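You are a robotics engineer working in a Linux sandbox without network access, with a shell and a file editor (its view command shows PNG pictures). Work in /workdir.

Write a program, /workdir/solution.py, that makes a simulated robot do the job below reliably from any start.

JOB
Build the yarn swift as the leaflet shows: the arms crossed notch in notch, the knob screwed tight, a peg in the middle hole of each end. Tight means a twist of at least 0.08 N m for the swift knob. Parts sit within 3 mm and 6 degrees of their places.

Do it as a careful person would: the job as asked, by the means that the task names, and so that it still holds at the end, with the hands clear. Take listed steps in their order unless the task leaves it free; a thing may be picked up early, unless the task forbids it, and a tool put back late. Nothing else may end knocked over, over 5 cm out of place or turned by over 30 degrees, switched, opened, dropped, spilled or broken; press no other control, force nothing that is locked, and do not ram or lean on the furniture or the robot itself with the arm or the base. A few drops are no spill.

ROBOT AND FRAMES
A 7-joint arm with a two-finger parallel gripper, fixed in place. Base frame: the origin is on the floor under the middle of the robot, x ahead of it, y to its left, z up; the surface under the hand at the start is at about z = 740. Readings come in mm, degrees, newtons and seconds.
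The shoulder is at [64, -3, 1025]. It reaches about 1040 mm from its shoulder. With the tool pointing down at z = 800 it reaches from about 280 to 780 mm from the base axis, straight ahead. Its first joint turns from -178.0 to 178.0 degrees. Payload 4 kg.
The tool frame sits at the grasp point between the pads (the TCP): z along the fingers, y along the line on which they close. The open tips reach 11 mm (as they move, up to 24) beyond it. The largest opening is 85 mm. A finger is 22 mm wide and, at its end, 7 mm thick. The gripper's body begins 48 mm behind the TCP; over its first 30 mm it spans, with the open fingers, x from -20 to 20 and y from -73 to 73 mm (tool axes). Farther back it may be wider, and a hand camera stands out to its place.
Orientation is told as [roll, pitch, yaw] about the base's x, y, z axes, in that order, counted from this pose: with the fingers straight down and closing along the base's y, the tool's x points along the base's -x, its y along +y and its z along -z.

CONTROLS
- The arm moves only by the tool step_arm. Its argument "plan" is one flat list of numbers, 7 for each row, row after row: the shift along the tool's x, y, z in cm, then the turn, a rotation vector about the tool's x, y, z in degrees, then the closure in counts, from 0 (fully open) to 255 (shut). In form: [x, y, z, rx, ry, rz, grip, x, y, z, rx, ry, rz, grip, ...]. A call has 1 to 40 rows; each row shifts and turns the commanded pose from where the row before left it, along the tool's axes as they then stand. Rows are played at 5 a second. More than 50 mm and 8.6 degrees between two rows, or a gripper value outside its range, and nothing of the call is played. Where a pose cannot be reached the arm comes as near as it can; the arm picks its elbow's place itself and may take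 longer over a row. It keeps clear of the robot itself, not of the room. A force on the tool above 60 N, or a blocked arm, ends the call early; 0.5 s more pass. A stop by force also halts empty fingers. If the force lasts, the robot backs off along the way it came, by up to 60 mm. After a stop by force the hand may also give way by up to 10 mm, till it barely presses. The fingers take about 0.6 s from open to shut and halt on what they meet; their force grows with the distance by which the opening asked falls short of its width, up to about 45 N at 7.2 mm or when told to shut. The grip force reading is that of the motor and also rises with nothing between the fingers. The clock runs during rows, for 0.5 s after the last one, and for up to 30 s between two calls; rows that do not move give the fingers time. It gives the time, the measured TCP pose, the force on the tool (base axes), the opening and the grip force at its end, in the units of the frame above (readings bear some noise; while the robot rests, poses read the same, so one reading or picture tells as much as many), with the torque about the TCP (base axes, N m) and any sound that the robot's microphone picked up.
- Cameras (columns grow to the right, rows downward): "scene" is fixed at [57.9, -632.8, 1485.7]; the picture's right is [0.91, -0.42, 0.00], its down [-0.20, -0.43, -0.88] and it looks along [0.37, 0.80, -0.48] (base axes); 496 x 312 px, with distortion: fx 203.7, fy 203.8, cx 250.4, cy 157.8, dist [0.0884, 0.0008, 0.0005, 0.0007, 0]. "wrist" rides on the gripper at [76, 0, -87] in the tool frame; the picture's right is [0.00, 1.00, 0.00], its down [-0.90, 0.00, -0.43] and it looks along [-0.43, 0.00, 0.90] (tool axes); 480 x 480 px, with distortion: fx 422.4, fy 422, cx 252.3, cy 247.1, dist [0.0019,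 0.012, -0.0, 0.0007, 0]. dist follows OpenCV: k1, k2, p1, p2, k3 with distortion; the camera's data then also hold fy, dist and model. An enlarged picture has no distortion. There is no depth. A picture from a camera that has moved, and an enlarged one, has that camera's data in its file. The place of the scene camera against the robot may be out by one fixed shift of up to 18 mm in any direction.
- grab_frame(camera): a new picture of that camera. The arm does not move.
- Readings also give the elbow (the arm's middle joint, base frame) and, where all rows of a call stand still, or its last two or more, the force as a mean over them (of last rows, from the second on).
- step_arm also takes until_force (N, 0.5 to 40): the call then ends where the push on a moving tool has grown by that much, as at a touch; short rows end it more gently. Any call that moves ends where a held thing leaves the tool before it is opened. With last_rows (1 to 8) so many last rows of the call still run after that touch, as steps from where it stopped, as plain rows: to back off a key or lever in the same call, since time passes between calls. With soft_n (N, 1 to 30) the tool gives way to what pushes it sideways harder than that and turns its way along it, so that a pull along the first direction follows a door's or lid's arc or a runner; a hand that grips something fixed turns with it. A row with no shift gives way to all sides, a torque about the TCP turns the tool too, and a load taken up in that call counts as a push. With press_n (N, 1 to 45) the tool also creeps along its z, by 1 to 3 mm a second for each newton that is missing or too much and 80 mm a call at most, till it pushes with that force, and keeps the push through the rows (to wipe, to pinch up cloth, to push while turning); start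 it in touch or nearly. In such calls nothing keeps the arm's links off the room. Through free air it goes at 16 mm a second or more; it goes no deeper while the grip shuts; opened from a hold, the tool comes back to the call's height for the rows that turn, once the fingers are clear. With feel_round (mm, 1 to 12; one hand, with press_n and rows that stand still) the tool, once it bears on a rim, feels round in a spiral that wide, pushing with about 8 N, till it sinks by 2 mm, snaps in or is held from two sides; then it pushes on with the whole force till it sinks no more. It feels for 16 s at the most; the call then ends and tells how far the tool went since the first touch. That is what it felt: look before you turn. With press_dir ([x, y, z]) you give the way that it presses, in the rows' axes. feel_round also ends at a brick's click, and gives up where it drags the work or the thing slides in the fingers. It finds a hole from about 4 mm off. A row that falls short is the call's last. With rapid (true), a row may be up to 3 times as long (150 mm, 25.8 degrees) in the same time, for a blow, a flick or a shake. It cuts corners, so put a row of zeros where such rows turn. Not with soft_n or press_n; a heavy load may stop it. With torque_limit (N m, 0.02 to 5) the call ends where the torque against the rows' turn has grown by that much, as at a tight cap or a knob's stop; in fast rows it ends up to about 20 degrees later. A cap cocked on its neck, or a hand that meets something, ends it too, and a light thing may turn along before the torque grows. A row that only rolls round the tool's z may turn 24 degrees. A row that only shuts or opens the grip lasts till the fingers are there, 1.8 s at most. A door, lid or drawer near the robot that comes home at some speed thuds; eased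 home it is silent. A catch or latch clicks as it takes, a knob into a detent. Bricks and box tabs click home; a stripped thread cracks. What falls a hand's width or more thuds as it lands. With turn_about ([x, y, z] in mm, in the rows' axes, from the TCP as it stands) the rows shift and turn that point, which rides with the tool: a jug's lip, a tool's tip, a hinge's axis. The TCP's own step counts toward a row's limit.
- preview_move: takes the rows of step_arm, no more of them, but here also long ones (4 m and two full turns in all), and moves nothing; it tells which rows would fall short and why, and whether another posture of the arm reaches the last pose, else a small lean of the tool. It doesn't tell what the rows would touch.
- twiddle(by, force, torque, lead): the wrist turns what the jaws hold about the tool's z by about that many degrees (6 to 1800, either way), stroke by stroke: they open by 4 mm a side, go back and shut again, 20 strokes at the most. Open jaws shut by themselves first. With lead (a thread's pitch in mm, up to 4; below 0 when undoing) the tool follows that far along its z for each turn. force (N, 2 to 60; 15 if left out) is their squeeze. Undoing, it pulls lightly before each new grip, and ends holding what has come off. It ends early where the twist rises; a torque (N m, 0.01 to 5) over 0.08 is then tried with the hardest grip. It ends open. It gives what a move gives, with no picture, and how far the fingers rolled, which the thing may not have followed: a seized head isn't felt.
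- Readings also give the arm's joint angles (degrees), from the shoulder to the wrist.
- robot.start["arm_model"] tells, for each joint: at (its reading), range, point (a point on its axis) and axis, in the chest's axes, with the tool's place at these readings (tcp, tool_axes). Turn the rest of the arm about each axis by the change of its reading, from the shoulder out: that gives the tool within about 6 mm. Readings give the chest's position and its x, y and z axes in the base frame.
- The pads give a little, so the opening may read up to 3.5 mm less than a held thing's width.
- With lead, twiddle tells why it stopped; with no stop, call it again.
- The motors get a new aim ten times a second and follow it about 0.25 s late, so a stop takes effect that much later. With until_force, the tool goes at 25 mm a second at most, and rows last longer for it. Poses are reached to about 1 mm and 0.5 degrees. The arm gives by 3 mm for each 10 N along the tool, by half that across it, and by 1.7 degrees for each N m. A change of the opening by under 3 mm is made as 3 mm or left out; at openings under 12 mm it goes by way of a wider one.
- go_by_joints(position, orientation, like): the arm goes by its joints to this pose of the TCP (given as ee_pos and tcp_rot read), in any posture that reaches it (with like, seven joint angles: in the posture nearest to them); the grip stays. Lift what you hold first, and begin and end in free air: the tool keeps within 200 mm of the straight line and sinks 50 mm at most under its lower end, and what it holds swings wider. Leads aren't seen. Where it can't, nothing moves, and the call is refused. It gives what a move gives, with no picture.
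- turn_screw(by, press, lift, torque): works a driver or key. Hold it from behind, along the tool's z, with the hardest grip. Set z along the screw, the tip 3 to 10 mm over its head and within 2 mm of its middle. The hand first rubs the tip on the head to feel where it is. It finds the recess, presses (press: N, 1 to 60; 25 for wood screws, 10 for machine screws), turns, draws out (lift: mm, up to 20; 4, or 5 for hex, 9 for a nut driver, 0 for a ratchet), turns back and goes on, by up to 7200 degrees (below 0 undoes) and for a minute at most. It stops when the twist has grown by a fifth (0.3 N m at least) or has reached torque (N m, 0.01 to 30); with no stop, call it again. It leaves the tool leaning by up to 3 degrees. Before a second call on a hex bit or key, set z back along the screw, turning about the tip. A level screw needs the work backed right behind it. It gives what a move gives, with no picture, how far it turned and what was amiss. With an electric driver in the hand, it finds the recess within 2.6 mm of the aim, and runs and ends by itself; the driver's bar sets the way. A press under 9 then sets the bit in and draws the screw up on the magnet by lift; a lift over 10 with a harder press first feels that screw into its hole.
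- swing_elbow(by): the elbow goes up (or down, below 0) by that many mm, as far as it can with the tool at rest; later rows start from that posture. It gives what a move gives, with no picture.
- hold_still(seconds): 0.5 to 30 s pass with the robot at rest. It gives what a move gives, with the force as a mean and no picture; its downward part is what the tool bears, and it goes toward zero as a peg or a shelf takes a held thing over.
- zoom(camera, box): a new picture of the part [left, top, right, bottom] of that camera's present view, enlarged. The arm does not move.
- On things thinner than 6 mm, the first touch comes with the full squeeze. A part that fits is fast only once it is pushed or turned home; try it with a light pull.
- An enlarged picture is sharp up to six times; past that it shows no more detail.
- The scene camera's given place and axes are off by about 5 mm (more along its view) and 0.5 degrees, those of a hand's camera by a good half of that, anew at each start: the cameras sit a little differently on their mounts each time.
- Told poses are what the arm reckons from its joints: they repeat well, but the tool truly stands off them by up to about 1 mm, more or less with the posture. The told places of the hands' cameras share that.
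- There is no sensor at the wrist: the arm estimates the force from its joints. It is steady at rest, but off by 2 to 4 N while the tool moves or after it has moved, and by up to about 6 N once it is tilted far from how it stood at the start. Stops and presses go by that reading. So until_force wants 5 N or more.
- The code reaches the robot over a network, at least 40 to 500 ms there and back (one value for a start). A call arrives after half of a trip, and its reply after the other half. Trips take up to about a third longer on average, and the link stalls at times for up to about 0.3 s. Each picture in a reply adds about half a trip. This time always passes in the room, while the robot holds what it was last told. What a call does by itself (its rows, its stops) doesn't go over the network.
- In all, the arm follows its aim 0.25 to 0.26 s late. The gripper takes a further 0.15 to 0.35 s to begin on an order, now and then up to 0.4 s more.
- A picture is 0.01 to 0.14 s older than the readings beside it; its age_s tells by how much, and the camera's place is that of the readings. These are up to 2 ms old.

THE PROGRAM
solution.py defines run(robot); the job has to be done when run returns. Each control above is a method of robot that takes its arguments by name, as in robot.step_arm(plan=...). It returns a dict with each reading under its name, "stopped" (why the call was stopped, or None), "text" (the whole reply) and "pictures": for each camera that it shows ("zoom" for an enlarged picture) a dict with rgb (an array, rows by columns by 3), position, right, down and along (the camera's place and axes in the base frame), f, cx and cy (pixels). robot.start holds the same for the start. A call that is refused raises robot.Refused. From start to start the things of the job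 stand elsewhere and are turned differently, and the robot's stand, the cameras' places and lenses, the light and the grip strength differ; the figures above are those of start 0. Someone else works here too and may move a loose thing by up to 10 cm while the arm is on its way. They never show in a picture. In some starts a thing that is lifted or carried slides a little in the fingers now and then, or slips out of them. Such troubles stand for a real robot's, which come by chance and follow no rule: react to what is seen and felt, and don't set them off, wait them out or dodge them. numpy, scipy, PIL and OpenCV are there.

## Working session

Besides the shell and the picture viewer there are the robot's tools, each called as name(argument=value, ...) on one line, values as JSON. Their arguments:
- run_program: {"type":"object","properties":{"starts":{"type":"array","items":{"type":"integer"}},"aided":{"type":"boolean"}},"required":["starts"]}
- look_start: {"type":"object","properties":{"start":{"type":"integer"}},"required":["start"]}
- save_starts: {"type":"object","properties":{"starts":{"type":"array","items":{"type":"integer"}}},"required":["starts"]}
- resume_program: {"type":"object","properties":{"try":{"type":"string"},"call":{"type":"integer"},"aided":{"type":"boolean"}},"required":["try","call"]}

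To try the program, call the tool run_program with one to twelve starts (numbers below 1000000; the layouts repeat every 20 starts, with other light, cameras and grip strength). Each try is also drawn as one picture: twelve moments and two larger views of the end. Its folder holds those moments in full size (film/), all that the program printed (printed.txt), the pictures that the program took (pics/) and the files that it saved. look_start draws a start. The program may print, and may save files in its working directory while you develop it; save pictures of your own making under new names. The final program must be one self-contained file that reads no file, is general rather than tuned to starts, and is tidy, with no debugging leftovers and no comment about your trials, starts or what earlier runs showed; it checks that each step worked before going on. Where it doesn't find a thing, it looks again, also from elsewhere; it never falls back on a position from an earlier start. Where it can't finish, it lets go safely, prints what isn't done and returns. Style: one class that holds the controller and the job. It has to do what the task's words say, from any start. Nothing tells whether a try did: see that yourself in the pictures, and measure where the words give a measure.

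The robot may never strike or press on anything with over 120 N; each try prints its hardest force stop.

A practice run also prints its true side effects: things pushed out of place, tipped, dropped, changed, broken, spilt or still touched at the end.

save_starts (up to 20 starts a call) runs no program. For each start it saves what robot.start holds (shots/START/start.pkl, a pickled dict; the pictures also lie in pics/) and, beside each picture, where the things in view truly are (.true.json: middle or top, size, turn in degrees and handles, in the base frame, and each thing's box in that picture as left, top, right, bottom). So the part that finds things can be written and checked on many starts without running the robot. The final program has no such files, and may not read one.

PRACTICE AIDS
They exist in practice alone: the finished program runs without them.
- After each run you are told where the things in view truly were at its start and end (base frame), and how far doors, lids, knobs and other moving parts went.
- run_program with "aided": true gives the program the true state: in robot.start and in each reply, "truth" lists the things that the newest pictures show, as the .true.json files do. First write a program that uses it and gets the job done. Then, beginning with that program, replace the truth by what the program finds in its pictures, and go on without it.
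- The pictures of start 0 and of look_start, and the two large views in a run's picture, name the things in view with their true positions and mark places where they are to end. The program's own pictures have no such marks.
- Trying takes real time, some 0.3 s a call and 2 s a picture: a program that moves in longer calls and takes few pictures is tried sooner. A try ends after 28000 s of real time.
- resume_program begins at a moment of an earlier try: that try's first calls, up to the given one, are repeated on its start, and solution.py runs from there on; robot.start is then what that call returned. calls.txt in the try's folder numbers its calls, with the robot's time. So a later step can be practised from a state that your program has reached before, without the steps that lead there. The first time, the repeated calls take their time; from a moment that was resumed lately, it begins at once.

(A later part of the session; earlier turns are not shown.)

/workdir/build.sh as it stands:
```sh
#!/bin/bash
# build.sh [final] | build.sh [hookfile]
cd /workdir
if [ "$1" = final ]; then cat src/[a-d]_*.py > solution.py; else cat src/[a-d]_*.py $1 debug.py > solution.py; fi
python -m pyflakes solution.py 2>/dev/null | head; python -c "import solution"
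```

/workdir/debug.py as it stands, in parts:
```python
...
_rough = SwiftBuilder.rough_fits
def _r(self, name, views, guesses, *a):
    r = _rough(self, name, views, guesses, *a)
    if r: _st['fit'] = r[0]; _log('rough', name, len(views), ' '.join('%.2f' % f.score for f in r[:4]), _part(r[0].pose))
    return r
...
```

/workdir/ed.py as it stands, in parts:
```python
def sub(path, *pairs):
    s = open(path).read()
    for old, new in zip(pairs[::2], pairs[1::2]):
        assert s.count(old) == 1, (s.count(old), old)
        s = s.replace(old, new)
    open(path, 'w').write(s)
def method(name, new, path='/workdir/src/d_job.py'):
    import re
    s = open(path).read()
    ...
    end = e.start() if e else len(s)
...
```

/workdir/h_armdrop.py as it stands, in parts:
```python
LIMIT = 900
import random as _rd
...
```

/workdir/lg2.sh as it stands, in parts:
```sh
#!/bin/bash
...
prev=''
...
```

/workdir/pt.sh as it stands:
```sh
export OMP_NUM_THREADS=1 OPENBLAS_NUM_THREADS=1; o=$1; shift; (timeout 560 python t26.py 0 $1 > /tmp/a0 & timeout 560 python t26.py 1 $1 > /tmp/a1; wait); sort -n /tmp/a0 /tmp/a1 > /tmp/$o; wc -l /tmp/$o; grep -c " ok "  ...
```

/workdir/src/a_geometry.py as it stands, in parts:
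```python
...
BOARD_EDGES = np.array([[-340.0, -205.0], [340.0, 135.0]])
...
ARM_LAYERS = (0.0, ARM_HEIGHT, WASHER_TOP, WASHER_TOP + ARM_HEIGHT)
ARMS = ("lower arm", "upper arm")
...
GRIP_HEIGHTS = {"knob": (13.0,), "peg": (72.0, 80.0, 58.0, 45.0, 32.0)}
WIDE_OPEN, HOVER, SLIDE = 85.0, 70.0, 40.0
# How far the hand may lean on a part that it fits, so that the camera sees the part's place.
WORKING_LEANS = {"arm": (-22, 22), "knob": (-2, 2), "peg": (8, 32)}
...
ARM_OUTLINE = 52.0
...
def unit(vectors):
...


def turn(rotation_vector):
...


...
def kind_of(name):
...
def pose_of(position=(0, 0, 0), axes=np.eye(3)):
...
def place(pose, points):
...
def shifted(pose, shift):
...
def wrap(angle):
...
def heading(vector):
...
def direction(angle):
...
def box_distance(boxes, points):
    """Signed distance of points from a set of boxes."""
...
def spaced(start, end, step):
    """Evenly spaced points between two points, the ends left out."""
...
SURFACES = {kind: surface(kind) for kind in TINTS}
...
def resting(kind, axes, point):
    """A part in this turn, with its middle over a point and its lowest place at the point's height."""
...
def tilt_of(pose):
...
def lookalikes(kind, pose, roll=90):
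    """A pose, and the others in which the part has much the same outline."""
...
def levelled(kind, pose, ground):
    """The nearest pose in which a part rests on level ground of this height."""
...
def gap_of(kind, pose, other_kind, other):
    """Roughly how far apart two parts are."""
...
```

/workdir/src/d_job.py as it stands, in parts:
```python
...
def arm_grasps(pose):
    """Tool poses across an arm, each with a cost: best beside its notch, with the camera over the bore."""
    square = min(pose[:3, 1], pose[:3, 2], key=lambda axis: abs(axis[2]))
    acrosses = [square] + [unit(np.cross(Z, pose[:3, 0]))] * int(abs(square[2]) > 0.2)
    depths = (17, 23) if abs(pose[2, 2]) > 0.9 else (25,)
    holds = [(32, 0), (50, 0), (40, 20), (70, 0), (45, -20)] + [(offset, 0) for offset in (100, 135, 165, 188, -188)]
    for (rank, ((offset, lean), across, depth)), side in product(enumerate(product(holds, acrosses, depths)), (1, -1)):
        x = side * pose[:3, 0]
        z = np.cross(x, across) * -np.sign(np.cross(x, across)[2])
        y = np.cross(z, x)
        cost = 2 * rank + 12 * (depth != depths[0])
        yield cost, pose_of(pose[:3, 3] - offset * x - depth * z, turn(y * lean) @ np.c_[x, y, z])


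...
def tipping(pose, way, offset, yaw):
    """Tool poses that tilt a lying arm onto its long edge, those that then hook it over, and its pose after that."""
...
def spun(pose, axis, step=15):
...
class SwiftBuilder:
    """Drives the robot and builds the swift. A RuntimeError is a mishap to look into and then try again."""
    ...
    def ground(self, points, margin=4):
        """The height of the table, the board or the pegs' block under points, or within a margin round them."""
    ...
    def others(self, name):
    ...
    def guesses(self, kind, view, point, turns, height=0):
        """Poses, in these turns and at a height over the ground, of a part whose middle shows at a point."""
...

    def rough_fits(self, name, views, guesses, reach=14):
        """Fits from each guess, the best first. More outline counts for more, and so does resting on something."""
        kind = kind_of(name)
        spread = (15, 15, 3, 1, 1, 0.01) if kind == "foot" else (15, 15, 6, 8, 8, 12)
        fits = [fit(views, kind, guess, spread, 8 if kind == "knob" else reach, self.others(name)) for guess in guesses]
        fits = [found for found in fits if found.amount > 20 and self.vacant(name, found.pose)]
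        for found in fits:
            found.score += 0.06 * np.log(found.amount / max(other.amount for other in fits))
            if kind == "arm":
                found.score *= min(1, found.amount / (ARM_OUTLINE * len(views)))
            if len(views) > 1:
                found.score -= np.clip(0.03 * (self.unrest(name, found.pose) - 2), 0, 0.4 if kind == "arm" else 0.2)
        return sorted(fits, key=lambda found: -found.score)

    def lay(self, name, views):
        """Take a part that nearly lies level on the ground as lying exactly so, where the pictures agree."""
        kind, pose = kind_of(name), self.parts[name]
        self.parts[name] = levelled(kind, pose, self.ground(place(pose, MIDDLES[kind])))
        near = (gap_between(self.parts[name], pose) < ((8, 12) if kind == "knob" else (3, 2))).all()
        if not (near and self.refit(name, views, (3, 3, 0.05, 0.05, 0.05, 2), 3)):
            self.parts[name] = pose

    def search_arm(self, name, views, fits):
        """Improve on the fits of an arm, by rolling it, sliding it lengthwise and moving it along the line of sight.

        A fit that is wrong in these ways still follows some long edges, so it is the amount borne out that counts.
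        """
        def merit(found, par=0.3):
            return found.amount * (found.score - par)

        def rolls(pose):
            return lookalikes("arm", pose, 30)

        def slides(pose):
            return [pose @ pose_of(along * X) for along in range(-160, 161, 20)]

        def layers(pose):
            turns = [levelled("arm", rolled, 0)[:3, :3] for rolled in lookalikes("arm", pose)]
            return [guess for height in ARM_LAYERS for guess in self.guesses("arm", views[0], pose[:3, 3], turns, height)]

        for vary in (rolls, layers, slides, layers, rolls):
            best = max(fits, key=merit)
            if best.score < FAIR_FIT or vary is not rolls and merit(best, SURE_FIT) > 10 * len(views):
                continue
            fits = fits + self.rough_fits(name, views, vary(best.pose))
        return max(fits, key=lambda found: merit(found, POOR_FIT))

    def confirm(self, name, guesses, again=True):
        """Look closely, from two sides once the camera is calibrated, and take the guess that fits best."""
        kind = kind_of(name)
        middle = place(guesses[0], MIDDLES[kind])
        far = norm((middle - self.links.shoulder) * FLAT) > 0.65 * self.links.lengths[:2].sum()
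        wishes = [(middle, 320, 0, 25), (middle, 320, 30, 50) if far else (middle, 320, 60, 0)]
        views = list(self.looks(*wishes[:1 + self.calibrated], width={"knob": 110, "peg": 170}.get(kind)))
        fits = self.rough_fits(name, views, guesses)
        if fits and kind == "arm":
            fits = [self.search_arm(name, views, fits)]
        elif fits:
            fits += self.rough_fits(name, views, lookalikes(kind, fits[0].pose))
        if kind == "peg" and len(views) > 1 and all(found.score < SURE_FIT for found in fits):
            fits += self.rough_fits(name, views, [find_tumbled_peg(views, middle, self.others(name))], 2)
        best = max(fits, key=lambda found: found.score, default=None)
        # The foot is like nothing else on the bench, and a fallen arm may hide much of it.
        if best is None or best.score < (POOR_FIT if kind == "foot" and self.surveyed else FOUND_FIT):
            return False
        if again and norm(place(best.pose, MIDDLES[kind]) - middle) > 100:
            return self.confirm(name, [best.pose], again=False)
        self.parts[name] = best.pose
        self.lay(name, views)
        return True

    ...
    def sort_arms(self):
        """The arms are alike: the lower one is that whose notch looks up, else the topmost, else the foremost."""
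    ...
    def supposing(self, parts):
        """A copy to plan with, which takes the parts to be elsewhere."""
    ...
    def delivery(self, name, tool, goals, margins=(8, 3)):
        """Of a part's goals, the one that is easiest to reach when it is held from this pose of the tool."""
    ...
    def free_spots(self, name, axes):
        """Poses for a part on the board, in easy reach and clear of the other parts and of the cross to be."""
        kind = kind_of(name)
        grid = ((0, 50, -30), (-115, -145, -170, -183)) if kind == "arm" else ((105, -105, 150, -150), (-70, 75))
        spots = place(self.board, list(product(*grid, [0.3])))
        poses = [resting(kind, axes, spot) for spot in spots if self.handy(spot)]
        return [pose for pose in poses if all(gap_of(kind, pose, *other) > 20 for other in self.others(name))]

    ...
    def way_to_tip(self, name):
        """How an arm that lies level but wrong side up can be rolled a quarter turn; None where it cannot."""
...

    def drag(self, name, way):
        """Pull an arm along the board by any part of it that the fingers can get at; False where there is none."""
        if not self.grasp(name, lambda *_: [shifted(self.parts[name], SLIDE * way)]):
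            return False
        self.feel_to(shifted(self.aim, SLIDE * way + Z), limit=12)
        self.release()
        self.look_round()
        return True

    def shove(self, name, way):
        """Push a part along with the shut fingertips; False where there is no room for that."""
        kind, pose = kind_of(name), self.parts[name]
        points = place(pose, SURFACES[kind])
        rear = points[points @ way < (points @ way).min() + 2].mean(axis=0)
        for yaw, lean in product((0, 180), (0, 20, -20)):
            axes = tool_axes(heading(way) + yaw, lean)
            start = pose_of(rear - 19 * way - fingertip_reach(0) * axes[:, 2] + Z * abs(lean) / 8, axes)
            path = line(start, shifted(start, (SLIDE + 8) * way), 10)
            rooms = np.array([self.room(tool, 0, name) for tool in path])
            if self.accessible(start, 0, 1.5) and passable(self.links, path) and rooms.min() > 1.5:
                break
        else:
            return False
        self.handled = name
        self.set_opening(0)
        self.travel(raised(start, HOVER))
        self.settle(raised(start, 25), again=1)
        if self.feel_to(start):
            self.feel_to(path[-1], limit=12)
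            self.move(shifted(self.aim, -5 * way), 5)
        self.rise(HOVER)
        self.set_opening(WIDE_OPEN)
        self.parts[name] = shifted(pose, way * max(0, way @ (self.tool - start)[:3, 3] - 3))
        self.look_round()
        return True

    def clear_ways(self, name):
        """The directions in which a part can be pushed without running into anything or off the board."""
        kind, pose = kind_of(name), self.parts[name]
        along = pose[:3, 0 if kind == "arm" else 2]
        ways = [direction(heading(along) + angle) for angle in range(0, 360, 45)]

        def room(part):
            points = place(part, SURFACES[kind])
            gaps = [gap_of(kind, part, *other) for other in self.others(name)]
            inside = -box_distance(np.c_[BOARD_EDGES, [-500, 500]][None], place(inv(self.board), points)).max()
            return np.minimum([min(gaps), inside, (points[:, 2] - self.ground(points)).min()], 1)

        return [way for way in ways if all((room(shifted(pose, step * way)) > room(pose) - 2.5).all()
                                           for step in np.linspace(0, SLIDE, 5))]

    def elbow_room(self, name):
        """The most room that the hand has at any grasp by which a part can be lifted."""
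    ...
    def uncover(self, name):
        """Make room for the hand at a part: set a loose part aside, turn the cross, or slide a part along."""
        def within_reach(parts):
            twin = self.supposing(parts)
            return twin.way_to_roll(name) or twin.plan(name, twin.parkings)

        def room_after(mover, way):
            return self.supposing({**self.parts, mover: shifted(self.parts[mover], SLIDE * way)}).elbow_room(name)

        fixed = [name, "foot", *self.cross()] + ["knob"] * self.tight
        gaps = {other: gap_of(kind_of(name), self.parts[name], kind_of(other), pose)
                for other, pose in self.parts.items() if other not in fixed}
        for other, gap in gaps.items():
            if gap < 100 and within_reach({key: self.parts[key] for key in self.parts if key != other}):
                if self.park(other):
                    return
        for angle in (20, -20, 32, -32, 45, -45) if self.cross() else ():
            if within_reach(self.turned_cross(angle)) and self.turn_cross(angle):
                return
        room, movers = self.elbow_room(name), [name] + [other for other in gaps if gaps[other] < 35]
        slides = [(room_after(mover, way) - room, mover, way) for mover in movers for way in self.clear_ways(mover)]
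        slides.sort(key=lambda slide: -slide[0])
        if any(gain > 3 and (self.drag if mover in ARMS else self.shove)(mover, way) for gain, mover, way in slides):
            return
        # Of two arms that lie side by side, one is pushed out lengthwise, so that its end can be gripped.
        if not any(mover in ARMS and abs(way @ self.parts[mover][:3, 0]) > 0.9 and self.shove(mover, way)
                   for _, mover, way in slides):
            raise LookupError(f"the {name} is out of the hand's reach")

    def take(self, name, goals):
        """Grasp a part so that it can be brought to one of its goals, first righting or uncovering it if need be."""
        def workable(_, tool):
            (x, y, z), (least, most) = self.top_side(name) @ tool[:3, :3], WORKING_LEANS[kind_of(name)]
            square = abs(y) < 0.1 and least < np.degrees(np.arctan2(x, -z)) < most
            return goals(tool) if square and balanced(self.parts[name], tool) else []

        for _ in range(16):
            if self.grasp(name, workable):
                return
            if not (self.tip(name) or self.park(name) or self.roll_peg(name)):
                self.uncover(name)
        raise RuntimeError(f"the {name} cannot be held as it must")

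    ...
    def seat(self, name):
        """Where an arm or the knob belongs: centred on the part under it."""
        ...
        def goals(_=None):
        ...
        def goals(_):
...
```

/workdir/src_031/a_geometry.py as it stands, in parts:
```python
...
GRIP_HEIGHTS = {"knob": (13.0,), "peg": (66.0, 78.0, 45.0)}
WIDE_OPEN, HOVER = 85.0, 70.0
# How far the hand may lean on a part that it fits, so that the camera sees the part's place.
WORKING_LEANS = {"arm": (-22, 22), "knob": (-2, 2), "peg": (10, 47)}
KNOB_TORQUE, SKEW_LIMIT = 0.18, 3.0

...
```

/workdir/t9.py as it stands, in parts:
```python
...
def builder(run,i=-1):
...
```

```bash
cd /workdir; cat > /tmp/e.py <<'E'
from ed import *
method('search_arm','''
    def search_arm(self, name, views, fits):
        """Improve on the fits of an arm, by rolling it, sliding it lengthwise and laying it on what may be under it.

        A fit that is wrong in these ways still follows some long edges, so the amount that is borne out counts too.
        """
        def merit(found):
            return found.amount * found.score ** 3

        def rolls(pose):
            return self.rough_fits(name, views, lookalikes("arm", pose, 30))

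        def slides(pose):
            return self.rough_fits(name, views, [stance @ pose_of(along * X) for stance in lookalikes("arm", pose)[:2]
                                                 for along in range(-160, 161, 16)])

        def layers(pose):
            turns = [levelled("arm", rolled, 0)[:3, :3] for rolled in lookalikes("arm", pose)]
            laid = sum((self.guesses("arm", views[0], pose[:3, 3], turns, height) for height in ARM_LAYERS), [])
            return self.rough_fits(name, views, laid, level=True)

        for vary in (layers, slides, rolls, layers):
            best = max(fits, key=merit)
            if vary is rolls or merit(best) < ARM_OUTLINE * len(views):
                fits = fits + vary(best.pose)
        return max(fits, key=merit)
''')
sub(J,'''    def rough_fits(self, name, views, guesses, reach=14):''','''    def rough_fits(self, name, views, guesses, reach=14, level=False):''',
'''(15, 15, 3, 1, 1, 0.01) if kind == "foot" else (15, 15, 6, 8, 8, 12)''','''(15, 15, 3, 1, 1, 0.01) if kind == "foot" else (15, 15, *((0.05,) * 3 if level else (6, 8, 8)), 12)''',
'''        wishes = [(middle, 320, 0, 25), (middle, 320, 30, 50) if far else (middle, 320, 60, 0)]
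''','''        wishes = [(middle, 320, 0, 25), (middle, 320, 30, 50) if far else (middle, 320, 60, 0)]
        if kind == "arm":
            across = wrap(2 * (heading(guesses[0][:3, 0]) + 90 - heading(self.links.shoulder - middle))) / 2
            wishes = [(middle, 410, across, 25), (middle, 380, across, 0)]
''')
E
PYTHONPATH=. python /tmp/e.py; bash pt.sh new "[2,5,10,12,13,14,16,17,19,25,28,36,37,38,43,44,45,46,56,67,69,71,73,74,76,78]"; grep " ok " /tmp/new | cut -d' ' -f1,3,4,8,12,14,15 | tr '\n' ';'
```

```text
26 /tmp/new
18
5 301 z9 t180 0.83 WRONG e 1.2 tilt 172 sc 0.92 n 200 14s
10 305 z9 t0 0.95 WRONG e 2.0 tilt 180 sc 0.96 n 149 5s
13 305 z13 t90 0.57 MISS 53s
43 301 z13 t90 0.88 MISS 45s
44 301 z13 t90 0.87 MISS 52s
45 301 z13 t90 0.86 MISS 52s
46 301 z13 t90 0.86 MISS 56s
56 305 z13 t90 0.51 MISS 43s
2 z9 t180 1.3 0.94 149 12s;12 z13 t90 2.5 0.78 113 23s;14 z13 t90 1.7 0.94 87 22s;16 z13 t90 2.3 0.69 112 25s;17 z13 t90 2.6 0.92 88 25s;19 z13 t90 1.7 0.90 105 21s;25 z22 t10 0.3 0.74 223 42s;28 none 0.93 tilt n 18s;36 z9 t180 0.8 0.86 296 18s;37 z24 t10 1.6 0.88 272 14s;38 z23 t10 1.6 0.88 270 22s;67 z9 t0 0.4 0.86 288 32s;69 z9 t0 1.2 0.85 257 32s;71 none 0.55 tilt n 20s;73 z63 t164 2.0 0.86 335 9s;74 z63 t164 1.6 0.87 242 10s;76 z63 t164 1.4 0.88 250 10s;78 z13 t90 2.4 0.93 110 25s;
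```

```bash
cd /workdir; cat > /tmp/e.py <<'E'
from ed import *
sub('/workdir/src/c_arm.py','''    depths = (17, 23) if abs(pose[2, 2]) > 0.9 else (25,)
    holds = [(32, 0), (50, 0), (40, 20), (70, 0), (45, -20)] + [(offset, 0) for offset in (100, 135, 165, 188, -188)]
''','''    depths = (17, 23) if abs(pose[2, 2]) > 0.9 else (25, 30.5)
    holds = [(32, 0), (50, 0), (40, 20), (70, 0), (45, -20)] + [(offset, 0) for offset in (85, 110, 135, 165)]
''')
sub('/workdir/src/a_geometry.py','''WIDE_OPEN, HOVER, SLIDE = 85.0, 70.0, 40.0
''','''WIDE_OPEN, HOVER = 85.0, 70.0
# How far a part is slid to make room, and how far lengthwise an arm has to go to bare the middle of its neighbour.
SLIDE, LONG_SLIDE = 40.0, 130.0
''')
sub(J,'''    def drag(self, name, way):''','''    def drag(self, name, shift):''',
'''shifted(self.parts[name], SLIDE * way)]):''','''shifted(self.parts[name], shift)]):''',
'''shifted(self.aim, SLIDE * way + Z)''','''shifted(self.aim, shift + Z)''',
'''    def shove(self, name, way):''','''    def shove(self, name, shift):''',
'''        kind, pose = kind_of(name), self.parts[name]
        points = place(pose, SURFACES[kind])
        rear =''','''        kind, pose, way = kind_of(name), self.parts[name], unit(shift)
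        points = place(pose, SURFACES[kind])
        rear =''',
'''(SLIDE + 8) * way''','''shift + 8 * way''',
'''(-115, -145, -170, -183)''','''(-100, -115, -145, -170, -183)''')
method('clear_ways','''
    def clear_shifts(self, name):
        """The shifts by which a part can be slid without running into anything or off the board."""
        def room(part):
            points = place(part, SURFACES[kind])
            gaps = [gap_of(kind, part, *other) for other in self.others(name)]
            inside = -box_distance(np.c_[BOARD_EDGES, [-500, 500]][None], place(inv(self.board), points)).max()
            return np.minimum([min(gaps), inside, (points[:, 2] - self.ground(points)).min()], 1)

        kind, pose = kind_of(name), self.parts[name]
        along = heading(pose[:3, 0 if kind == "arm" else 2])
        shifts = [SLIDE * direction(along + angle) for angle in range(0, 360, 90 if kind == "arm" else 45)]
        shifts += [length * direction(along) for length in LONG_SLIDE * np.array([0.7, -0.7, 1, -1]) if kind == "arm"]
        return [shift for shift in shifts if all((room(shifted(pose, step)) > room(pose) - 2.5).all()
                                                 for step in [*spaced(0 * shift, shift, 10), shift])]
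''')
s=open(J).read(); i=s.index('        room, movers = self.elbow_room(name)'); j=s.index('    def take(self')
s=s[:i]+'''        room, movers = self.elbow_room(name), [name] + [other for other in gaps if gaps[other] < 35]
        slides = [(room_after(mover, shift) - room + 3 * norm(shift) / LONG_SLIDE, mover, shift)
                  for mover in movers for shift in self.clear_shifts(mover)]
        for gain, mover, shift in sorted(slides, key=lambda slide: -slide[0]):
            useful = gain > 4 or norm(shift) > LONG_SLIDE - 1
            if useful and (mover in ARMS and self.drag(mover, shift) or self.shove(mover, shift)):
                return
        # The knob may be what keeps the hand from the end of an arm.
        if not (gaps.get("knob", 100) < 100 and self.park("knob")):
            raise LookupError(f"the {name} is out of the hand's reach")

'''+s[j:]
s=s.replace('''        def room_after(mover, way):
            return self.supposing({**self.parts, mover: shifted(self.parts[mover], SLIDE * way)}).elbow_room(name)''','''        def room_after(mover, shift):
            return self.supposing({**self.parts, mover: shifted(self.parts[mover], shift)}).elbow_room(name)''')
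open(J,'w').write(s)
E
PYTHONPATH=. python /tmp/e.py; cat > t30.py <<'E'
from t9 import *
b=builder('081_start6'); B=b.board; base=dict(b.parts)
def setup(lower,upper,knob=None):
    b.parts=dict(base)
    for n,(x,y,roll) in (('lower arm',lower),('upper arm',upper)): b.parts[n]=B@resting('arm',turn(X*roll),np.array([x,y,0.]))
    if knob: b.parts['knob']=B@pose_of((*knob,0))
    b.sort_arms()
def L(p): l=inv(B)@p; return '(%.0f %.0f t%.0f)'%(l[0,3],l[1,3],tilt_of(l))
class Done(Exception): pass
def simulate():
    out=[]
    def grasp(name,goals):
        plan=b.plan(name,goals)
        if plan is None: return False
        b._g=plan[0]; b._goal=b.delivery(name,plan[0],goals(name,plan[0])); return True
    def park(name):
        if not grasp(name,b.parkings): return False
        b.parts[name]=b._goal; out.append('park %s %s'%(name[:5],L(b._goal))); return True
    def tip(name):
        c=b.way_to_tip(name)
        if c is None: return False
        b.parts[name]=tipping(b.parts[name],*c)[2]; out.append('tip '+L(b.parts[name])); return True
    def drag(name,shift):
        if not grasp(name,lambda *_:[shifted(b.parts[name],shift)]): return False
        b.parts[name]=shifted(b.parts[name],shift); out.append('drag %s %s'%(name[:5],L(b.parts[name]))); b.sort_arms(); return True
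    def so(o): raise Done
    def shove(name,shift):
        b.set_opening=so
        try: return SwiftBuilder.shove(b,name,shift)
        except Done: b.parts[name]=shifted(b.parts[name],shift); out.append('shove %s %s'%(name[:5],L(b.parts[name]))); b.sort_arms(); return True
    b.grasp,b.park,b.tip,b.drag,b.shove=grasp,park,tip,drag,shove; b.turn_cross=lambda a:False
    try:
        for n in ARMS:
            b.take(n,lambda _=None:spun(b.seat(n),Z,180)); out.append('TAKE %s off %.0f'%(n[:5],norm((b._g-b.parts[n])[:2,3]))); b.parts[n]=b.seat(n)
    except (LookupError,RuntimeError) as e: out.append('FAIL '+str(e))
    return out
if __name__=='__main__':
  for lo,up,k in [((0,-78,90),(0,-113,180),None),((0,-78,270),(0,-113,180),None),((0,-91,270),(0,-113,180),None),((0,-80,0),(0,-113,180),None),((0,-80,180),(0,-113,180),None),((0,-87,180),(0,-113,180),(170,60)),((0,-139,0),(0,-113,180),None),((0,-139,180),(0,-113,180),None),((0,-136,90),(0,-113,180),None),((0,-150,90),(0,-113,180),None),((0,-150,270),(0,-113,180),None),((0,-79,180),(0,-105,180),None)][int(sys.argv[1])::2]:
    t0=time.time(); setup(lo,up,k); print(lo,up,k,'; '.join(simulate()),'%.0fs'%(time.time()-t0),flush=True)
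E
python t30.py 0 > /tmp/a & python t30.py 1; wait; cat /tmp/a
```

```text
(0, -78, 270) (0, -113, 180) None FAIL the lower arm is out of the hand's reach 13s
(0, -80, 0) (0, -113, 180) None FAIL the lower arm is out of the hand's reach 12s
(0, -87, 180) (0, -113, 180) (170, 60) shove lower (1 -113 t180); shove lower (2 -113 t180); shove lower (3 -113 t180); shove lower (4 -113 t180); shove lower (5 -113 t180); shove lower (6 -113 t180); shove lower (7 -113 t180); shove lower (8 -113 t180); shove lower (7 -113 t180); shove lower (8 -113 t180); shove lower (7 -113 t180); shove lower (8 -113 t180); shove lower (7 -113 t180); shove lower (8 -113 t180); shove lower (7 -113 t180); shove lower (8 -113 t180); FAIL the lower arm cannot be held as it must 225s
(0, -139, 180) (0, -113, 180) None shove lower (1 -139 t180); shove lower (2 -139 t180); shove lower (3 -139 t180); shove lower (4 -139 t180); shove lower (5 -139 t180); shove lower (6 -139 t180); shove lower (7 -139 t180); shove lower (8 -139 t180); shove lower (9 -139 t180); shove lower (10 -139 t180); shove lower (11 -139 t180); shove lower (12 -139 t180); shove lower (13 -139 t180); shove lower (14 -139 t180); shove lower (15 -139 t180); shove lower (16 -139 t180); FAIL the lower arm cannot be held as it must 231s
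Still running in the background as job /tmp/bash_jobs.1000/95fe666eccb7 (pid 8258).Traceback (most recent call last):
  File "/tmp/e.py", line 2, in <module>
    sub('/workdir/src/c_arm.py','''    depths = (17, 23) if abs(pose[2, 2]) > 0.9 else (25,)
    ~~~^^^^^^^^^^^^^^^^^^^^^^^^^^^^^^^^^^^^^^^^^^^^^^^^^^^^^^^^^^^^^^^^^^^^^^^^^^^^^^^^^^^^^
        holds = [(32, 0), (50, 0), (40, 20), (70, 0), (45, -20)] + [(offset, 0) for offset in (100, 135, 165, 188, -188)]
        ^^^^^^^^^^^^^^^^^^^^^^^^^^^^^^^^^^^^^^^^^^^^^^^^^^^^^^^^^^^^^^^^^^^^^^^^^^^^^^^^^^^^^^^^^^^^^^^^^^^^^^^^^^^^^^^^^
    ''','''    depths = (17, 23) if abs(pose[2, 2]) > 0.9 else (25, 30.5)
    ^^^^^^^^^^^^^^^^^^^^^^^^^^^^^^^^^^^^^^^^^^^^^^^^^^^^^^^^^^^^^^^^^^^^^
        holds = [(32, 0), (50, 0), (40, 20), (70, 0), (45, -20)] + [(offset, 0) for offset in (85, 110, 135, 165)]
        ^^^^^^^^^^^^^^^^^^^^^^^^^^^^^^^^^^^^^^^^^^^^^^^^^^^^^^^^^^^^^^^^^^^^^^^^^^^^^^^^^^^^^^^^^^^^^^^^^^^^^^^^^^
    ''')
    ^^^^
  File "/workdir/ed.py", line 4, in sub
    assert s.count(old) == 1, (s.count(old), old)
           ^^^^^^^^^^^^^^^^^
AssertionError: (0, '    depths = (17, 23) if abs(pose[2, 2]) > 0.9 else (25,)\n    holds = [(32, 0), (50, 0), (40, 20), (70, 0), (45, -20)] + [(offset, 0) for offset in (100, 135, 165, 188, -188)]\n')
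```

```bash
kill -- -$(cat /tmp/bash_jobs.1000/95fe666eccb7/pid) 2>/dev/null; cd /workdir; grep -l "def arm_grasps" src/*; sed -i "s#sub('/workdir/src/c_arm.py'#sub(J#" /tmp/e.py; PYTHONPATH=. python /tmp/e.py && (export OMP_NUM_THREADS=1 OPENBLAS_NUM_THREADS=1; timeout 400 python t30.py 0 > /tmp/a & timeout 400 python t30.py 1 | cut -c1-330; wait; cut -c1-330 /tmp/a)
```

```text
src/d_job.py
(0, -78, 270) (0, -113, 180) None park lower (50 -183 t90); tip (50 -161 t0); TAKE lower off 32; TAKE upper off 32 15s
(0, -80, 0) (0, -113, 180) None park knob (105 75 t0); shove upper (130 -113 t180); TAKE lower off 85; TAKE upper off 32 30s
(0, -87, 180) (0, -113, 180) (170, 60) shove lower (130 -113 t180); park upper (50 -183 t180); tip (130 -91 t90); park lower (50 -115 t90); tip (50 -93 t0); TAKE lower off 32; TAKE upper off 32 159s
(0, -78, 90) (0, -113, 180) None park lower (50 -183 t90); tip (50 -161 t0); TAKE lower off 32; TAKE upper off 32 15s
(0, -91, 270) (0, -113, 180) None park lower (50 -183 t90); tip (50 -161 t0); TAKE lower off 32; TAKE upper off 32 15s
(0, -80, 180) (0, -113, 180) None park knob (105 75 t0); shove lower (130 -113 t180); park lower (50 -183 t180); tip (50 -161 t90); tip (50 -139 t0); TAKE lower off 32; TAKE upper off 70 84s
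(0, -139, 0) (0, -113, 180) None shove lower (-130 -139 t0); TAKE lower off 85; TAKE upper off 32 17s
(0, -136, 90) (0, -113, 180) None park lower (50 -183 t90); tip (50 -161 t0); TAKE lower off 32; TAKE upper off 32 16s
(0, -150, 270) (0, -113, 180) None park lower (50 -183 t90); tip (50 -161 t0); TAKE lower off 32; TAKE upper off 32 15s
```

```bash
cd /workdir; sed -i 's/^LIMIT = 900/LIMIT = 1300/' h_armdrop.py; ./build.sh h_armdrop.py
```

```text
(no output)
```

run_program(starts=[301,305,317,6], aided=true)

```text
start 301: the program ran to its end; ended at 363 s after 142 calls; force stops 0; side effects: none; picture: runs/082_start301/film.png
truly, at the start (base frame, mm): swift arm middle [395.0, 197.0, 758.0], turned -45.0 degrees; swift arm middle [436.0, 238.0, 758.0], turned -45.0 degrees; swift peg middle [296.0, 445.0, 802.0], turned -45.0 degrees; swift peg middle [254.0, 487.0, 802.0], turned -45.0 degrees; swift peg middle [346.0, 494.0, 802.0], turned -45.0 degrees; swift peg middle [303.0, 537.0, 802.0], turned -45.0 degrees; swift knob middle [620.0, 90.0, 762.0], turned 150.0 degrees; yarn swift project board middle [491.0, 293.0, 752.0], turned -45.0 degrees; swift foot middle [515.0, 317.0, 785.0], turned -45.0 degrees
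truly, at the end (base frame, mm): swift arm middle [516.0, 318.0, 798.0], turned -45.0 degrees; swift arm middle [475.0, 321.0, 812.0], turned 23.0 degrees; swift peg middle [296.0, 445.0, 802.0], turned -45.0 degrees; swift peg middle [254.0, 487.0, 802.0], turned -45.0 degrees; swift peg middle [346.0, 494.0, 802.0], turned -45.0 degrees; swift peg middle [303.0, 537.0, 802.0], turned -45.0 degrees; swift knob middle [620.0, 90.0, 762.0], turned 150.0 degrees; swift foot middle [515.0, 318.0, 785.0], turned -45.0 degrees; yarn swift project board middle [491.0, 293.0, 752.0], turned -45.0 degrees; yarn swift leaflet middle [714.0, 533.0, 873.0], turned -43.0 degrees
Trying again, as test drop.
Trying again, as test drop.
CRASH

start 305: the program ran to its end; ended at 167 s after 62 calls; force stops 0; side effects: none; picture: runs/082_start305/film.png
truly, at the start (base frame, mm): swift arm middle [466.0, 268.0, 758.0], turned -45.0 degrees; swift arm middle [506.0, 309.0, 758.0], turned -45.0 degrees; swift peg middle [367.0, 516.0, 802.0], turned -45.0 degrees; swift peg middle [324.0, 558.0, 802.0], turned -45.0 degrees; swift peg middle [416.0, 565.0, 802.0], turned -45.0 degrees; swift peg middle [374.0, 608.0, 802.0], turned -45.0 degrees; swift knob middle [797.0, 313.0, 762.0], turned 57.0 degrees
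truly, at the end (base frame, mm): swift arm middle [529.0, 333.0, 762.0], turned -45.0 degrees; swift arm middle [506.0, 308.0, 758.0], turned -45.0 degrees; swift peg middle [367.0, 516.0, 802.0], turned -45.0 degrees; swift peg middle [324.0, 558.0, 802.0], turned -45.0 degrees; swift peg middle [416.0, 565.0, 802.0], turned -45.0 degrees; swift peg middle [374.0, 608.0, 802.0], turned -45.0 degrees; swift knob middle [797.0, 313.0, 762.0], turned 57.0 degrees; swift foot middle [586.0, 388.0, 785.0], turned -45.0 degrees; yarn swift project board middle [561.0, 364.0, 752.0], turned -45.0 degrees; yarn swift leaflet middle [846.0, 571.0, 873.0], turned -47.0 degrees
Trying again, as test drop.
CRASH

start 317: the program ran to its end; ended at 142 s after 65 calls; force stops 0; side effects: none; picture: runs/082_start317/film.png
truly, at the start (base frame, mm): swift arm middle [431.0, 162.0, 758.0], turned -45.0 degrees; swift arm middle [471.0, 202.0, 758.0], turned -45.0 degrees; swift peg middle [331.0, 410.0, 802.0], turned -45.0 degrees; swift peg middle [289.0, 452.0, 802.0], turned -45.0 degrees; swift peg middle [381.0, 459.0, 802.0], turned -45.0 degrees; swift peg middle [339.0, 501.0, 802.0], turned -45.0 degrees; swift knob middle [793.0, 45.0, 762.0], turned -39.0 degrees; yarn swift project board middle [526.0, 258.0, 752.0], turned -45.0 degrees; swift foot middle [551.0, 282.0, 785.0], turned -45.0 degrees
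truly, at the end (base frame, mm): swift arm middle [487.0, 219.0, 762.0], turned -45.0 degrees; swift arm middle [470.0, 201.0, 758.0], turned -45.0 degrees; swift peg middle [331.0, 410.0, 802.0], turned -45.0 degrees; swift peg middle [289.0, 452.0, 802.0], turned -45.0 degrees; swift peg middle [381.0, 459.0, 802.0], turned -45.0 degrees; swift peg middle [339.0, 501.0, 802.0], turned -45.0 degrees; swift knob middle [793.0, 45.0, 762.0], turned -39.0 degrees; swift foot middle [551.0, 282.0, 785.0], turned -45.0 degrees; yarn swift project board middle [526.0, 258.0, 752.0], turned -45.0 degrees; yarn swift leaflet middle [798.0, 437.0, 873.0], turned -52.0 degrees
Trying again, as test drop.
CRASH

start 6: the program ran to its end; ended at 287 s after 117 calls; force stops 0; side effects: none; picture: runs/082_start6/film.png
truly, at the start (base frame, mm): swift arm middle [395.0, 127.0, 758.0], turned -45.0 degrees; swift arm middle [436.0, 167.0, 758.0], turned -45.0 degrees; swift peg middle [296.0, 374.0, 802.0], turned -45.0 degrees; swift peg middle [254.0, 417.0, 802.0], turned -45.0 degrees; swift peg middle [346.0, 424.0, 802.0], turned -45.0 degrees; swift peg middle [303.0, 466.0, 802.0], turned -45.0 degrees; swift knob middle [612.0, 13.0, 762.0], turned 180.0 degrees; swift foot middle [515.0, 247.0, 785.0], turned -45.0 degrees; yarn swift project board middle [491.0, 222.0, 752.0], turned -45.0 degrees
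truly, at the end (base frame, mm): swift arm middle [516.0, 247.0, 798.0], turned -45.0 degrees; swift arm middle [472.0, 248.0, 816.0], turned 18.0 degrees; swift peg middle [296.0, 374.0, 802.0], turned -45.0 degrees; swift peg middle [254.0, 417.0, 802.0], turned -45.0 degrees; swift peg middle [346.0, 424.0, 802.0], turned -45.0 degrees; swift peg middle [303.0, 466.0, 802.0], turned -45.0 degrees; swift knob middle [612.0, 13.0, 762.0], turned 180.0 degrees; yellow rainbow t-shirt middle [985.0, -3.0, 773.0], its own corners (two of the hem, then the upper outer ends) [[941.0, -52.0, 741.0], [982.0, -14.0, 741.0], [1074.0, -53.0, 741.0], [889.0, 11.0, 746.0]], the middle of its top edge [1048.0, 51.0, 742.0], 20% lying open; swift foot middle [515.0, 247.0, 785.0], turned -45.0 degrees
Trying again, as test drop.
Trying again, as test drop.
CRASH
```

```bash
cd /workdir; for s in 305 317 301 6; do tail -4 runs/082_start$s/log.txt | cut -c1-200; done; ./lg2.sh 082_start301 100 | cut -c1-120
```

```text
           ~~~~~~~~~~~~~~~^^^^^^^^^^^^^^^^^^^^^^^^^^^^^^^
TypeError: _r() got an unexpected keyword argument 'level'

 165.9  cpu 40.906001944
           ~~~~~~~~~~~~~~~^^^^^^^^^^^^^^^^^^^^^^^^^^^^^^^
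TypeError: _r() got an unexpected keyword argument 'level'

 142.3  cpu 35.123614625
           ~~~~~~~~~~~~~~~^^^^^^^^^^^^^^^^^^^^^^^^^^^^^^^
TypeError: _r() got an unexpected keyword argument 'level'

 362.2  cpu 81.231171733
           ~~~~~~~~~~~~~~~^^^^^^^^^^^^^^^^^^^^^^^^^^^^^^^
TypeError: _r() got an unexpected keyword argument 'level'

 286.5  cpu 56.257381593
125.1 DROP lower arm 0.28 [ -0.9 -142.12 58.56] 0
126.5 !! fit_arm RuntimeError('test drop')
137.2 look_round
147.6 find lower arm
  sc 0.95 n 353 [414.74 216.73 756.3 ] [-0. 0. 57.3] h 135.7 err [-0.3 -0.3 -1.7] tilt 0 yaw -45.0
170.5 fit_arm lower arm
170.5 tip lower arm
170.5 park lower arm
170.5 roll_peg lower arm
170.5 uncover lower arm
170.5 park upper arm
170.5 drag lower arm .
170.5 shove lower arm .
170.5 drag lower arm .
170.5 shove lower arm .
204.3 look_round
217.1 find lower arm
  sc 0.92 n 357 [321.73 307.87 756.3 ] [ 0. -0. 57.3] h 136.0 err [ 0.7 -0.1 -1.7] tilt 0 yaw -44.0
296.0 fit_arm upper arm
321.6 DROP upper arm 0.81 [-29.84 -22.29 99. ] 67
323.0 !! fit_arm RuntimeError('test drop')
329.5 look_round
339.9 find upper arm
362.2 !! confirm TypeError("_r() got an unexpected keyword argument 'level'") Traceback (most recent call last):
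```

```bash
cd /workdir; sed -i 's/^def _r(self, name, views, guesses, \*a):/def _r(self, name, views, guesses, *a, **k):/; s/r = _rough(self, name, views, guesses, \*a)$/r = _rough(self, name, views, guesses, *a, **k)/' debug.py; ./build.sh h_armdrop.py; grep -n "_rough(" debug.py
```

```text
47:    r = _rough(self, name, views, guesses, *a, **k)
```

run_program(starts=[301,305,317,6], aided=true)

```text
start 301: the program ran to its end; ended at 346 s after 141 calls; force stops 0; side effects: none; picture: runs/083_start301/film.png
truly, at the start (base frame, mm): swift arm middle [395.0, 197.0, 758.0], turned -45.0 degrees; swift arm middle [436.0, 238.0, 758.0], turned -45.0 degrees; swift peg middle [296.0, 445.0, 802.0], turned -45.0 degrees; swift peg middle [254.0, 487.0, 802.0], turned -45.0 degrees; swift peg middle [346.0, 494.0, 802.0], turned -45.0 degrees; swift peg middle [303.0, 537.0, 802.0], turned -45.0 degrees; swift knob middle [620.0, 90.0, 762.0], turned 150.0 degrees; yarn swift project board middle [491.0, 293.0, 752.0], turned -45.0 degrees; swift foot middle [515.0, 317.0, 785.0], turned -45.0 degrees
truly, at the end (base frame, mm): swift arm middle [516.0, 318.0, 798.0], turned -46.0 degrees; swift arm middle [515.0, 318.0, 798.0], turned 44.0 degrees; swift peg middle [296.0, 445.0, 802.0], turned -45.0 degrees; swift peg middle [254.0, 487.0, 802.0], turned -45.0 degrees; swift peg middle [346.0, 494.0, 802.0], turned -45.0 degrees; swift peg middle [303.0, 537.0, 802.0], turned -45.0 degrees; swift knob middle [620.0, 90.0, 762.0], turned 150.0 degrees; swift foot middle [515.0, 318.0, 785.0], turned -45.0 degrees; yarn swift project board middle [491.0, 293.0, 752.0], turned -45.0 degrees; yarn swift leaflet middle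 [714.0, 533.0, 873.0], turned -43.0 degrees
Trying again, as test drop.
Trying again, as test drop.
CRASH

start 305: the program ran to its end; ended at 461 s after 163 calls; force stops 0; side effects: none; picture: runs/083_start305/film.png
truly, at the start (base frame, mm): swift arm middle [466.0, 268.0, 758.0], turned -45.0 degrees; swift arm middle [506.0, 309.0, 758.0], turned -45.0 degrees; swift peg middle [367.0, 516.0, 802.0], turned -45.0 degrees; swift peg middle [324.0, 558.0, 802.0], turned -45.0 degrees; swift peg middle [416.0, 565.0, 802.0], turned -45.0 degrees; swift peg middle [374.0, 608.0, 802.0], turned -45.0 degrees; swift knob middle [797.0, 313.0, 762.0], turned 57.0 degrees
truly, at the end (base frame, mm): swift arm middle [587.0, 388.0, 798.0], turned -44.0 degrees; swift arm middle [587.0, 388.0, 798.0], turned 46.0 degrees; swift peg middle [367.0, 516.0, 802.0], turned -45.0 degrees; swift peg middle [325.0, 558.0, 802.0], turned -45.0 degrees; swift peg middle [416.0, 565.0, 802.0], turned -45.0 degrees; swift peg middle [374.0, 607.0, 802.0], turned -45.0 degrees; swift knob middle [798.0, 313.0, 762.0], turned 57.0 degrees; swift foot middle [587.0, 388.0, 785.0], turned -45.0 degrees; yarn swift project board middle [561.0, 364.0, 752.0], turned -45.0 degrees; yarn swift leaflet middle [846.0, 571.0, 873.0], turned -47.0 degrees
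Trying again, as test drop.
Trying again, as test drop.
CRASH

start 317: the program ran to its end; ended at 281 s after 135 calls; force stops 0; side effects: none; picture: runs/083_start317/film.png
truly, at the start (base frame, mm): swift arm middle [431.0, 162.0, 758.0], turned -45.0 degrees; swift arm middle [471.0, 202.0, 758.0], turned -45.0 degrees; swift peg middle [331.0, 410.0, 802.0], turned -45.0 degrees; swift peg middle [289.0, 452.0, 802.0], turned -45.0 degrees; swift peg middle [381.0, 459.0, 802.0], turned -45.0 degrees; swift peg middle [339.0, 501.0, 802.0], turned -45.0 degrees; swift knob middle [793.0, 45.0, 762.0], turned -39.0 degrees; yarn swift project board middle [526.0, 258.0, 752.0], turned -45.0 degrees; swift foot middle [551.0, 282.0, 785.0], turned -45.0 degrees
truly, at the end (base frame, mm): swift arm middle [551.0, 283.0, 798.0], turned -42.0 degrees; swift arm middle [551.0, 282.0, 798.0], turned 47.0 degrees; swift peg middle [331.0, 410.0, 802.0], turned -45.0 degrees; swift peg middle [289.0, 452.0, 802.0], turned -45.0 degrees; swift peg middle [381.0, 459.0, 802.0], turned -45.0 degrees; swift peg middle [339.0, 501.0, 802.0], turned -45.0 degrees; swift knob middle [793.0, 45.0, 762.0], turned -39.0 degrees; swift foot middle [551.0, 282.0, 785.0], turned -45.0 degrees; yarn swift project board middle [526.0, 258.0, 752.0], turned -45.0 degrees; yarn swift leaflet middle [798.0, 437.0, 873.0], turned -52.0 degrees
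Trying again, as test drop.
Trying again, as test drop.
CRASH

start 6: the simulator could not run this start; take another
```

```bash
cd /workdir; ls -la --time-style=full-iso runs/083_start6 2>/dev/null | head; for s in 301 305 317; do ls -l --time-style=full-iso runs/083_start$s/log.txt | cut -c30-; tail -3 runs/083_start$s/log.txt | head -1| cut -c1-100;  tail -1 runs/083_start$s/log.txt; done; ps aux --sort=-%cpu | head -4 | cut -c1-150; free -m | head -2; ./lg2.sh 083_start305 100 | cut -c1-120
```

```text
total 148
drwxr-xr-x   4 agent agent   4096 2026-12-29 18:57:59.044526548 +0000 .
drwxr-xr-x 178 agent agent   4096 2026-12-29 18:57:59.168526542 +0000 ..
drwxr-xr-x   2 agent agent   4096 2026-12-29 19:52:34.784379438 +0000 .link
-rw-r--r--   1 agent agent   8289 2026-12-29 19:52:34.780379438 +0000 log.txt
drwxr-xr-x   2 agent agent   4096 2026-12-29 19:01:20.578036387 +0000 pics
-rw-r--r--   1 agent agent     28 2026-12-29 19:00:30.384519751 +0000 printed.txt
-rw-r--r--   1 agent agent 115854 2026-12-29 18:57:58.186797211 +0000 solution.py
5 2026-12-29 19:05:10.464507173 +0000 runs/083_start301/log.txt
SystemError: arms done
 344.9  cpu 68.009797311
7 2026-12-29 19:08:46.436497474 +0000 runs/083_start305/log.txt
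SystemError: arms done
 460.6  cpu 85.823467538
3 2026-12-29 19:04:00.608510310 +0000 runs/083_start317/log.txt
SystemError: arms done
 281.2  cpu 62.645282928
USER       PID %CPU %MEM    VSZ   RSS TTY      STAT START   TIME COMMAND
root      3315  0.5  0.0      0     0 ?        I    05:34   4:49 [kdamond.0]
root         1  0.4  0.3  66312 13552 ?        S<Ll 02:35   5:03 /process_api --firecracker-init --addr 0.0.0.0:2024 --max-ws-buffer-size 32768 --bloc
               total        used        free      shared  buff/cache   available
Mem:            3984         355        3601          13         275        3629
117.9 DROP lower arm 0.21 [ 0.51 -142.89 49.53] 0
119.4 !! fit_arm RuntimeError('test drop')
129.3 look_round
140.6 find lower arm
  sc 0.92 n 353 [485.99 287.01 755.86] [-0. 0. 57.3] h 134.6 err [ 1. -1. -2.1] tilt 0 yaw -45.0
163.3 fit_arm lower arm
163.3 tip lower arm
163.3 park lower arm
163.3 roll_peg lower arm
163.3 uncover lower arm
163.3 park upper arm
163.3 drag lower arm .
163.3 shove lower arm .
163.3 drag lower arm .
163.3 shove lower arm .
202.1 look_round
215.1 find lower arm
  sc 0.91 n 357 [394.95 381.02 755.86] [-0. 0. 57.3] h 134.3 err [ 0.9 -1. -2.1] tilt 0 yaw -46.0
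339.3 fit_arm upper arm
363.1 DROP upper arm 0.72 [-22.9 -33.65 97.75] 58
364.5 !! fit_arm RuntimeError('test drop')
372.4 look_round
383.7 find upper arm
  sc 0.95 n 344 [542.3 387.94 813. ] [ 18.99 -12.1 -52.69] h 16.0 err [ 1.3 -1.1 -2. ] tilt 157 yaw 16.0
404.4 fit_arm upper arm
```

```bash
cd /workdir; tail -32 runs/083_start6/log.txt | cut -c1-170; cat runs/083_start6/printed.txt; ls runs/083_start6/pics | tail -3; grep -h "  mount" runs/08[23]_*/log.txt | cut -c1-80
```

```text
 153.9    rough lower arm 1 0.46 0.42 0.34 0.31 [450.24 183.14 762.39] ax [-40.34 -40.68   1.03] h 135.2
 153.9    confirm lower arm .
 168.1     LOOK 23 <418.0 144.1 1062.8|-134.9 25.1 -0.1> 
 171.6     LOOK 24 <500.4 227.4 1019.0|-134.7 -0.1 0.2> 
 171.6     rough lower arm 2 0.98 0.92 0.48 0.22 [435.34 166.43 758.21] ax [ -0.91  -0.89 -57.29] h 135.3
 171.6     rough lower arm 2 0.98 0.98 0.98 0.92 [435.33 166.42 758.21] ax [ -0.97  -0.94 -57.28] h 135.3
 171.6     refit lower arm . . 3
 171.6       = True sc 0.98 n 364 [435.44 166.55 758.16] ax [ -0.    0.  -57.3] h 135.3 err [-0.6 -0.4  0.2] tilt 180 yaw -45.0
 171.6      = True sc 0.98 n 364 [435.44 166.55 758.16] ax [ -0.    0.  -57.3] h 135.3 err [-0.6 -0.4  0.2] tilt 180 yaw -45.0
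 171.6  fit_arm lower arm
 171.6   take lower arm .
 171.6    grasp lower arm .
 171.6     plan lower arm .
 171.6      = False
 171.6    tip lower arm
 171.6      = False
 171.6    park lower arm
 171.6     grasp lower arm .
 171.6      plan lower arm .
 171.6       = False
 171.6      = False
 171.6    roll_peg lower arm
 171.6      = False
 171.6    uncover lower arm
 171.6     plan lower arm .
 171.6     plan lower arm .
 171.6     plan lower arm .
 171.6       = .
 171.6     park upper arm
 171.6      grasp upper arm .
 171.6       plan upper arm .
 171.6         = .
Trying again, as test drop.
083_wrist.png
085_wrist.json
085_wrist.png
  55.5     mount [ 78.32  -0.92 -87.07] 747.2916410735904
  56.3     mount [ 79.14   0.34 -85.83] 747.249675645498
  47.8     mount [ 75.67   4.15 -82.88] 748.9515304658811
  56.4     mount [ 72.99  -1.8  -82.63] 749.2945276093416
  54.7     mount [ 78.36  -0.79 -87.49] 747.7353597596336
  55.8     mount [ 78.99   0.64 -85.85] 746.8578824547214
  46.7     mount [ 75.97   3.86 -82.64] 748.9340824168954
  55.3     mount [ 73.03  -2.66 -82.48] 749.1546421880945
```

```bash
cd /workdir; awk '$1>125' runs/083_start6/log.txt | head -36 | cut -c1-150; for f in runs/0[67]*/log.txt; do grep -h "  mount" $f | tail -1 | awk -v f=$f '{split(f,a,"/"); printf "%s:%.1f ", a[2], $NF-749}'; done | sed 's/_start/-/g'
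```

```text
 127.0   DROP lower arm 0.67 [ -0.91 -89.57  80.64] 0
 128.5  !! fit_arm RuntimeError('test drop') 
 128.5  let_go
 129.6   unwind
 138.5  look_round
 140.8   LOOK 19 <491.2 229.9 1053.5|-151.5 25.0 0.2> 
 144.5   LOOK 20 <377.1 342.2 1053.3|-132.6 25.1 0.0> 
 149.2   LOOK 21 <607.8 117.7 1053.4|-167.6 25.0 -0.2> 
 149.2   refit foot . . 5
 149.2     = True sc 0.93 n 176 [515.58 246.73 749.15] ax [-0.  -0.  57.3] h 0.0 err [ 0.6 -0.3  0.2] tilt 0 yaw -45.0
 149.2   find lower arm
 153.9    LOOK 22 <426.5 168.1 1103.6|-154.8 25.0 0.0> 
 153.9    rough lower arm 1 0.98 0.97 0.62 0.62 [435.61 166.79 758.31] ax [  0.47   0.3  -57.3 ] h 135.3
 153.9    rough lower arm 1 0.90 0.90 0.76 0.75 [461.44 194.54 762.21] ax [-40.32 -40.71   0.77] h 135.3
 153.9    rough lower arm 1 0.59 0.59 0.36 0.33 [258.5  405.25 772.52] ax [ 0.73 -3.2  57.21] h 121.4
 153.9    rough lower arm 1 0.29 0.29 0.22 0.22 [520.52 254.05 794.99] ax [ 4.87  5.83 56.79] h 67.3
 153.9    rough lower arm 1 0.32 [454.82 189.65 825.04] ax [ 4.2  10.04 56.26] h 135.0
 153.9    rough lower arm 1 0.46 0.42 0.34 0.31 [450.24 183.14 762.39] ax [-40.34 -40.68   1.03] h 135.2
 153.9    confirm lower arm .
 168.1     LOOK 23 <418.0 144.1 1062.8|-134.9 25.1 -0.1> 
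 171.6     LOOK 24 <500.4 227.4 1019.0|-134.7 -0.1 0.2> 
 171.6     rough lower arm 2 0.98 0.92 0.48 0.22 [435.34 166.43 758.21] ax [ -0.91  -0.89 -57.29] h 135.3
 171.6     rough lower arm 2 0.98 0.98 0.98 0.92 [435.33 166.42 758.21] ax [ -0.97  -0.94 -57.28] h 135.3
 171.6     refit lower arm . . 3
 171.6       = True sc 0.98 n 364 [435.44 166.55 758.16] ax [ -0.    0.  -57.3] h 135.3 err [-0.6 -0.4  0.2] tilt 180 yaw -45.0
 171.6      = True sc 0.98 n 364 [435.44 166.55 758.16] ax [ -0.    0.  -57.3] h 135.3 err [-0.6 -0.4  0.2] tilt 180 yaw -45.0
 171.6  fit_arm lower arm
 171.6   take lower arm .
 171.6    grasp lower arm .
 171.6     plan lower arm .
 171.6      = False
 171.6    tip lower arm
 171.6      = False
 171.6    park lower arm
 171.6     grasp lower arm .
 171.6      plan lower arm .
067-11:1.2 067-13:-0.1 067-14:1.3 067-19:-0.6 067-22:-0.2 067-37:0.0 069-101:0.0 069-102:-1.0 069-103:-0.2 069-104:0.8 072-105:-0.5 072-106:-0.4 072-107:0.1 072-108:-0.2 073-1:0.4 073-15:0.3 073-2:-0.8 073-5:-0.7 076-215:-0.1 077-101:-0.4 077-11:0.7 077-14:0.7 077-215:-0.2 077-235:0.2 077-3:-0.1 078-217:0.3 079-301:-1.1 079-305:-1.9 079-310:0.3 079-317:0.7 
```

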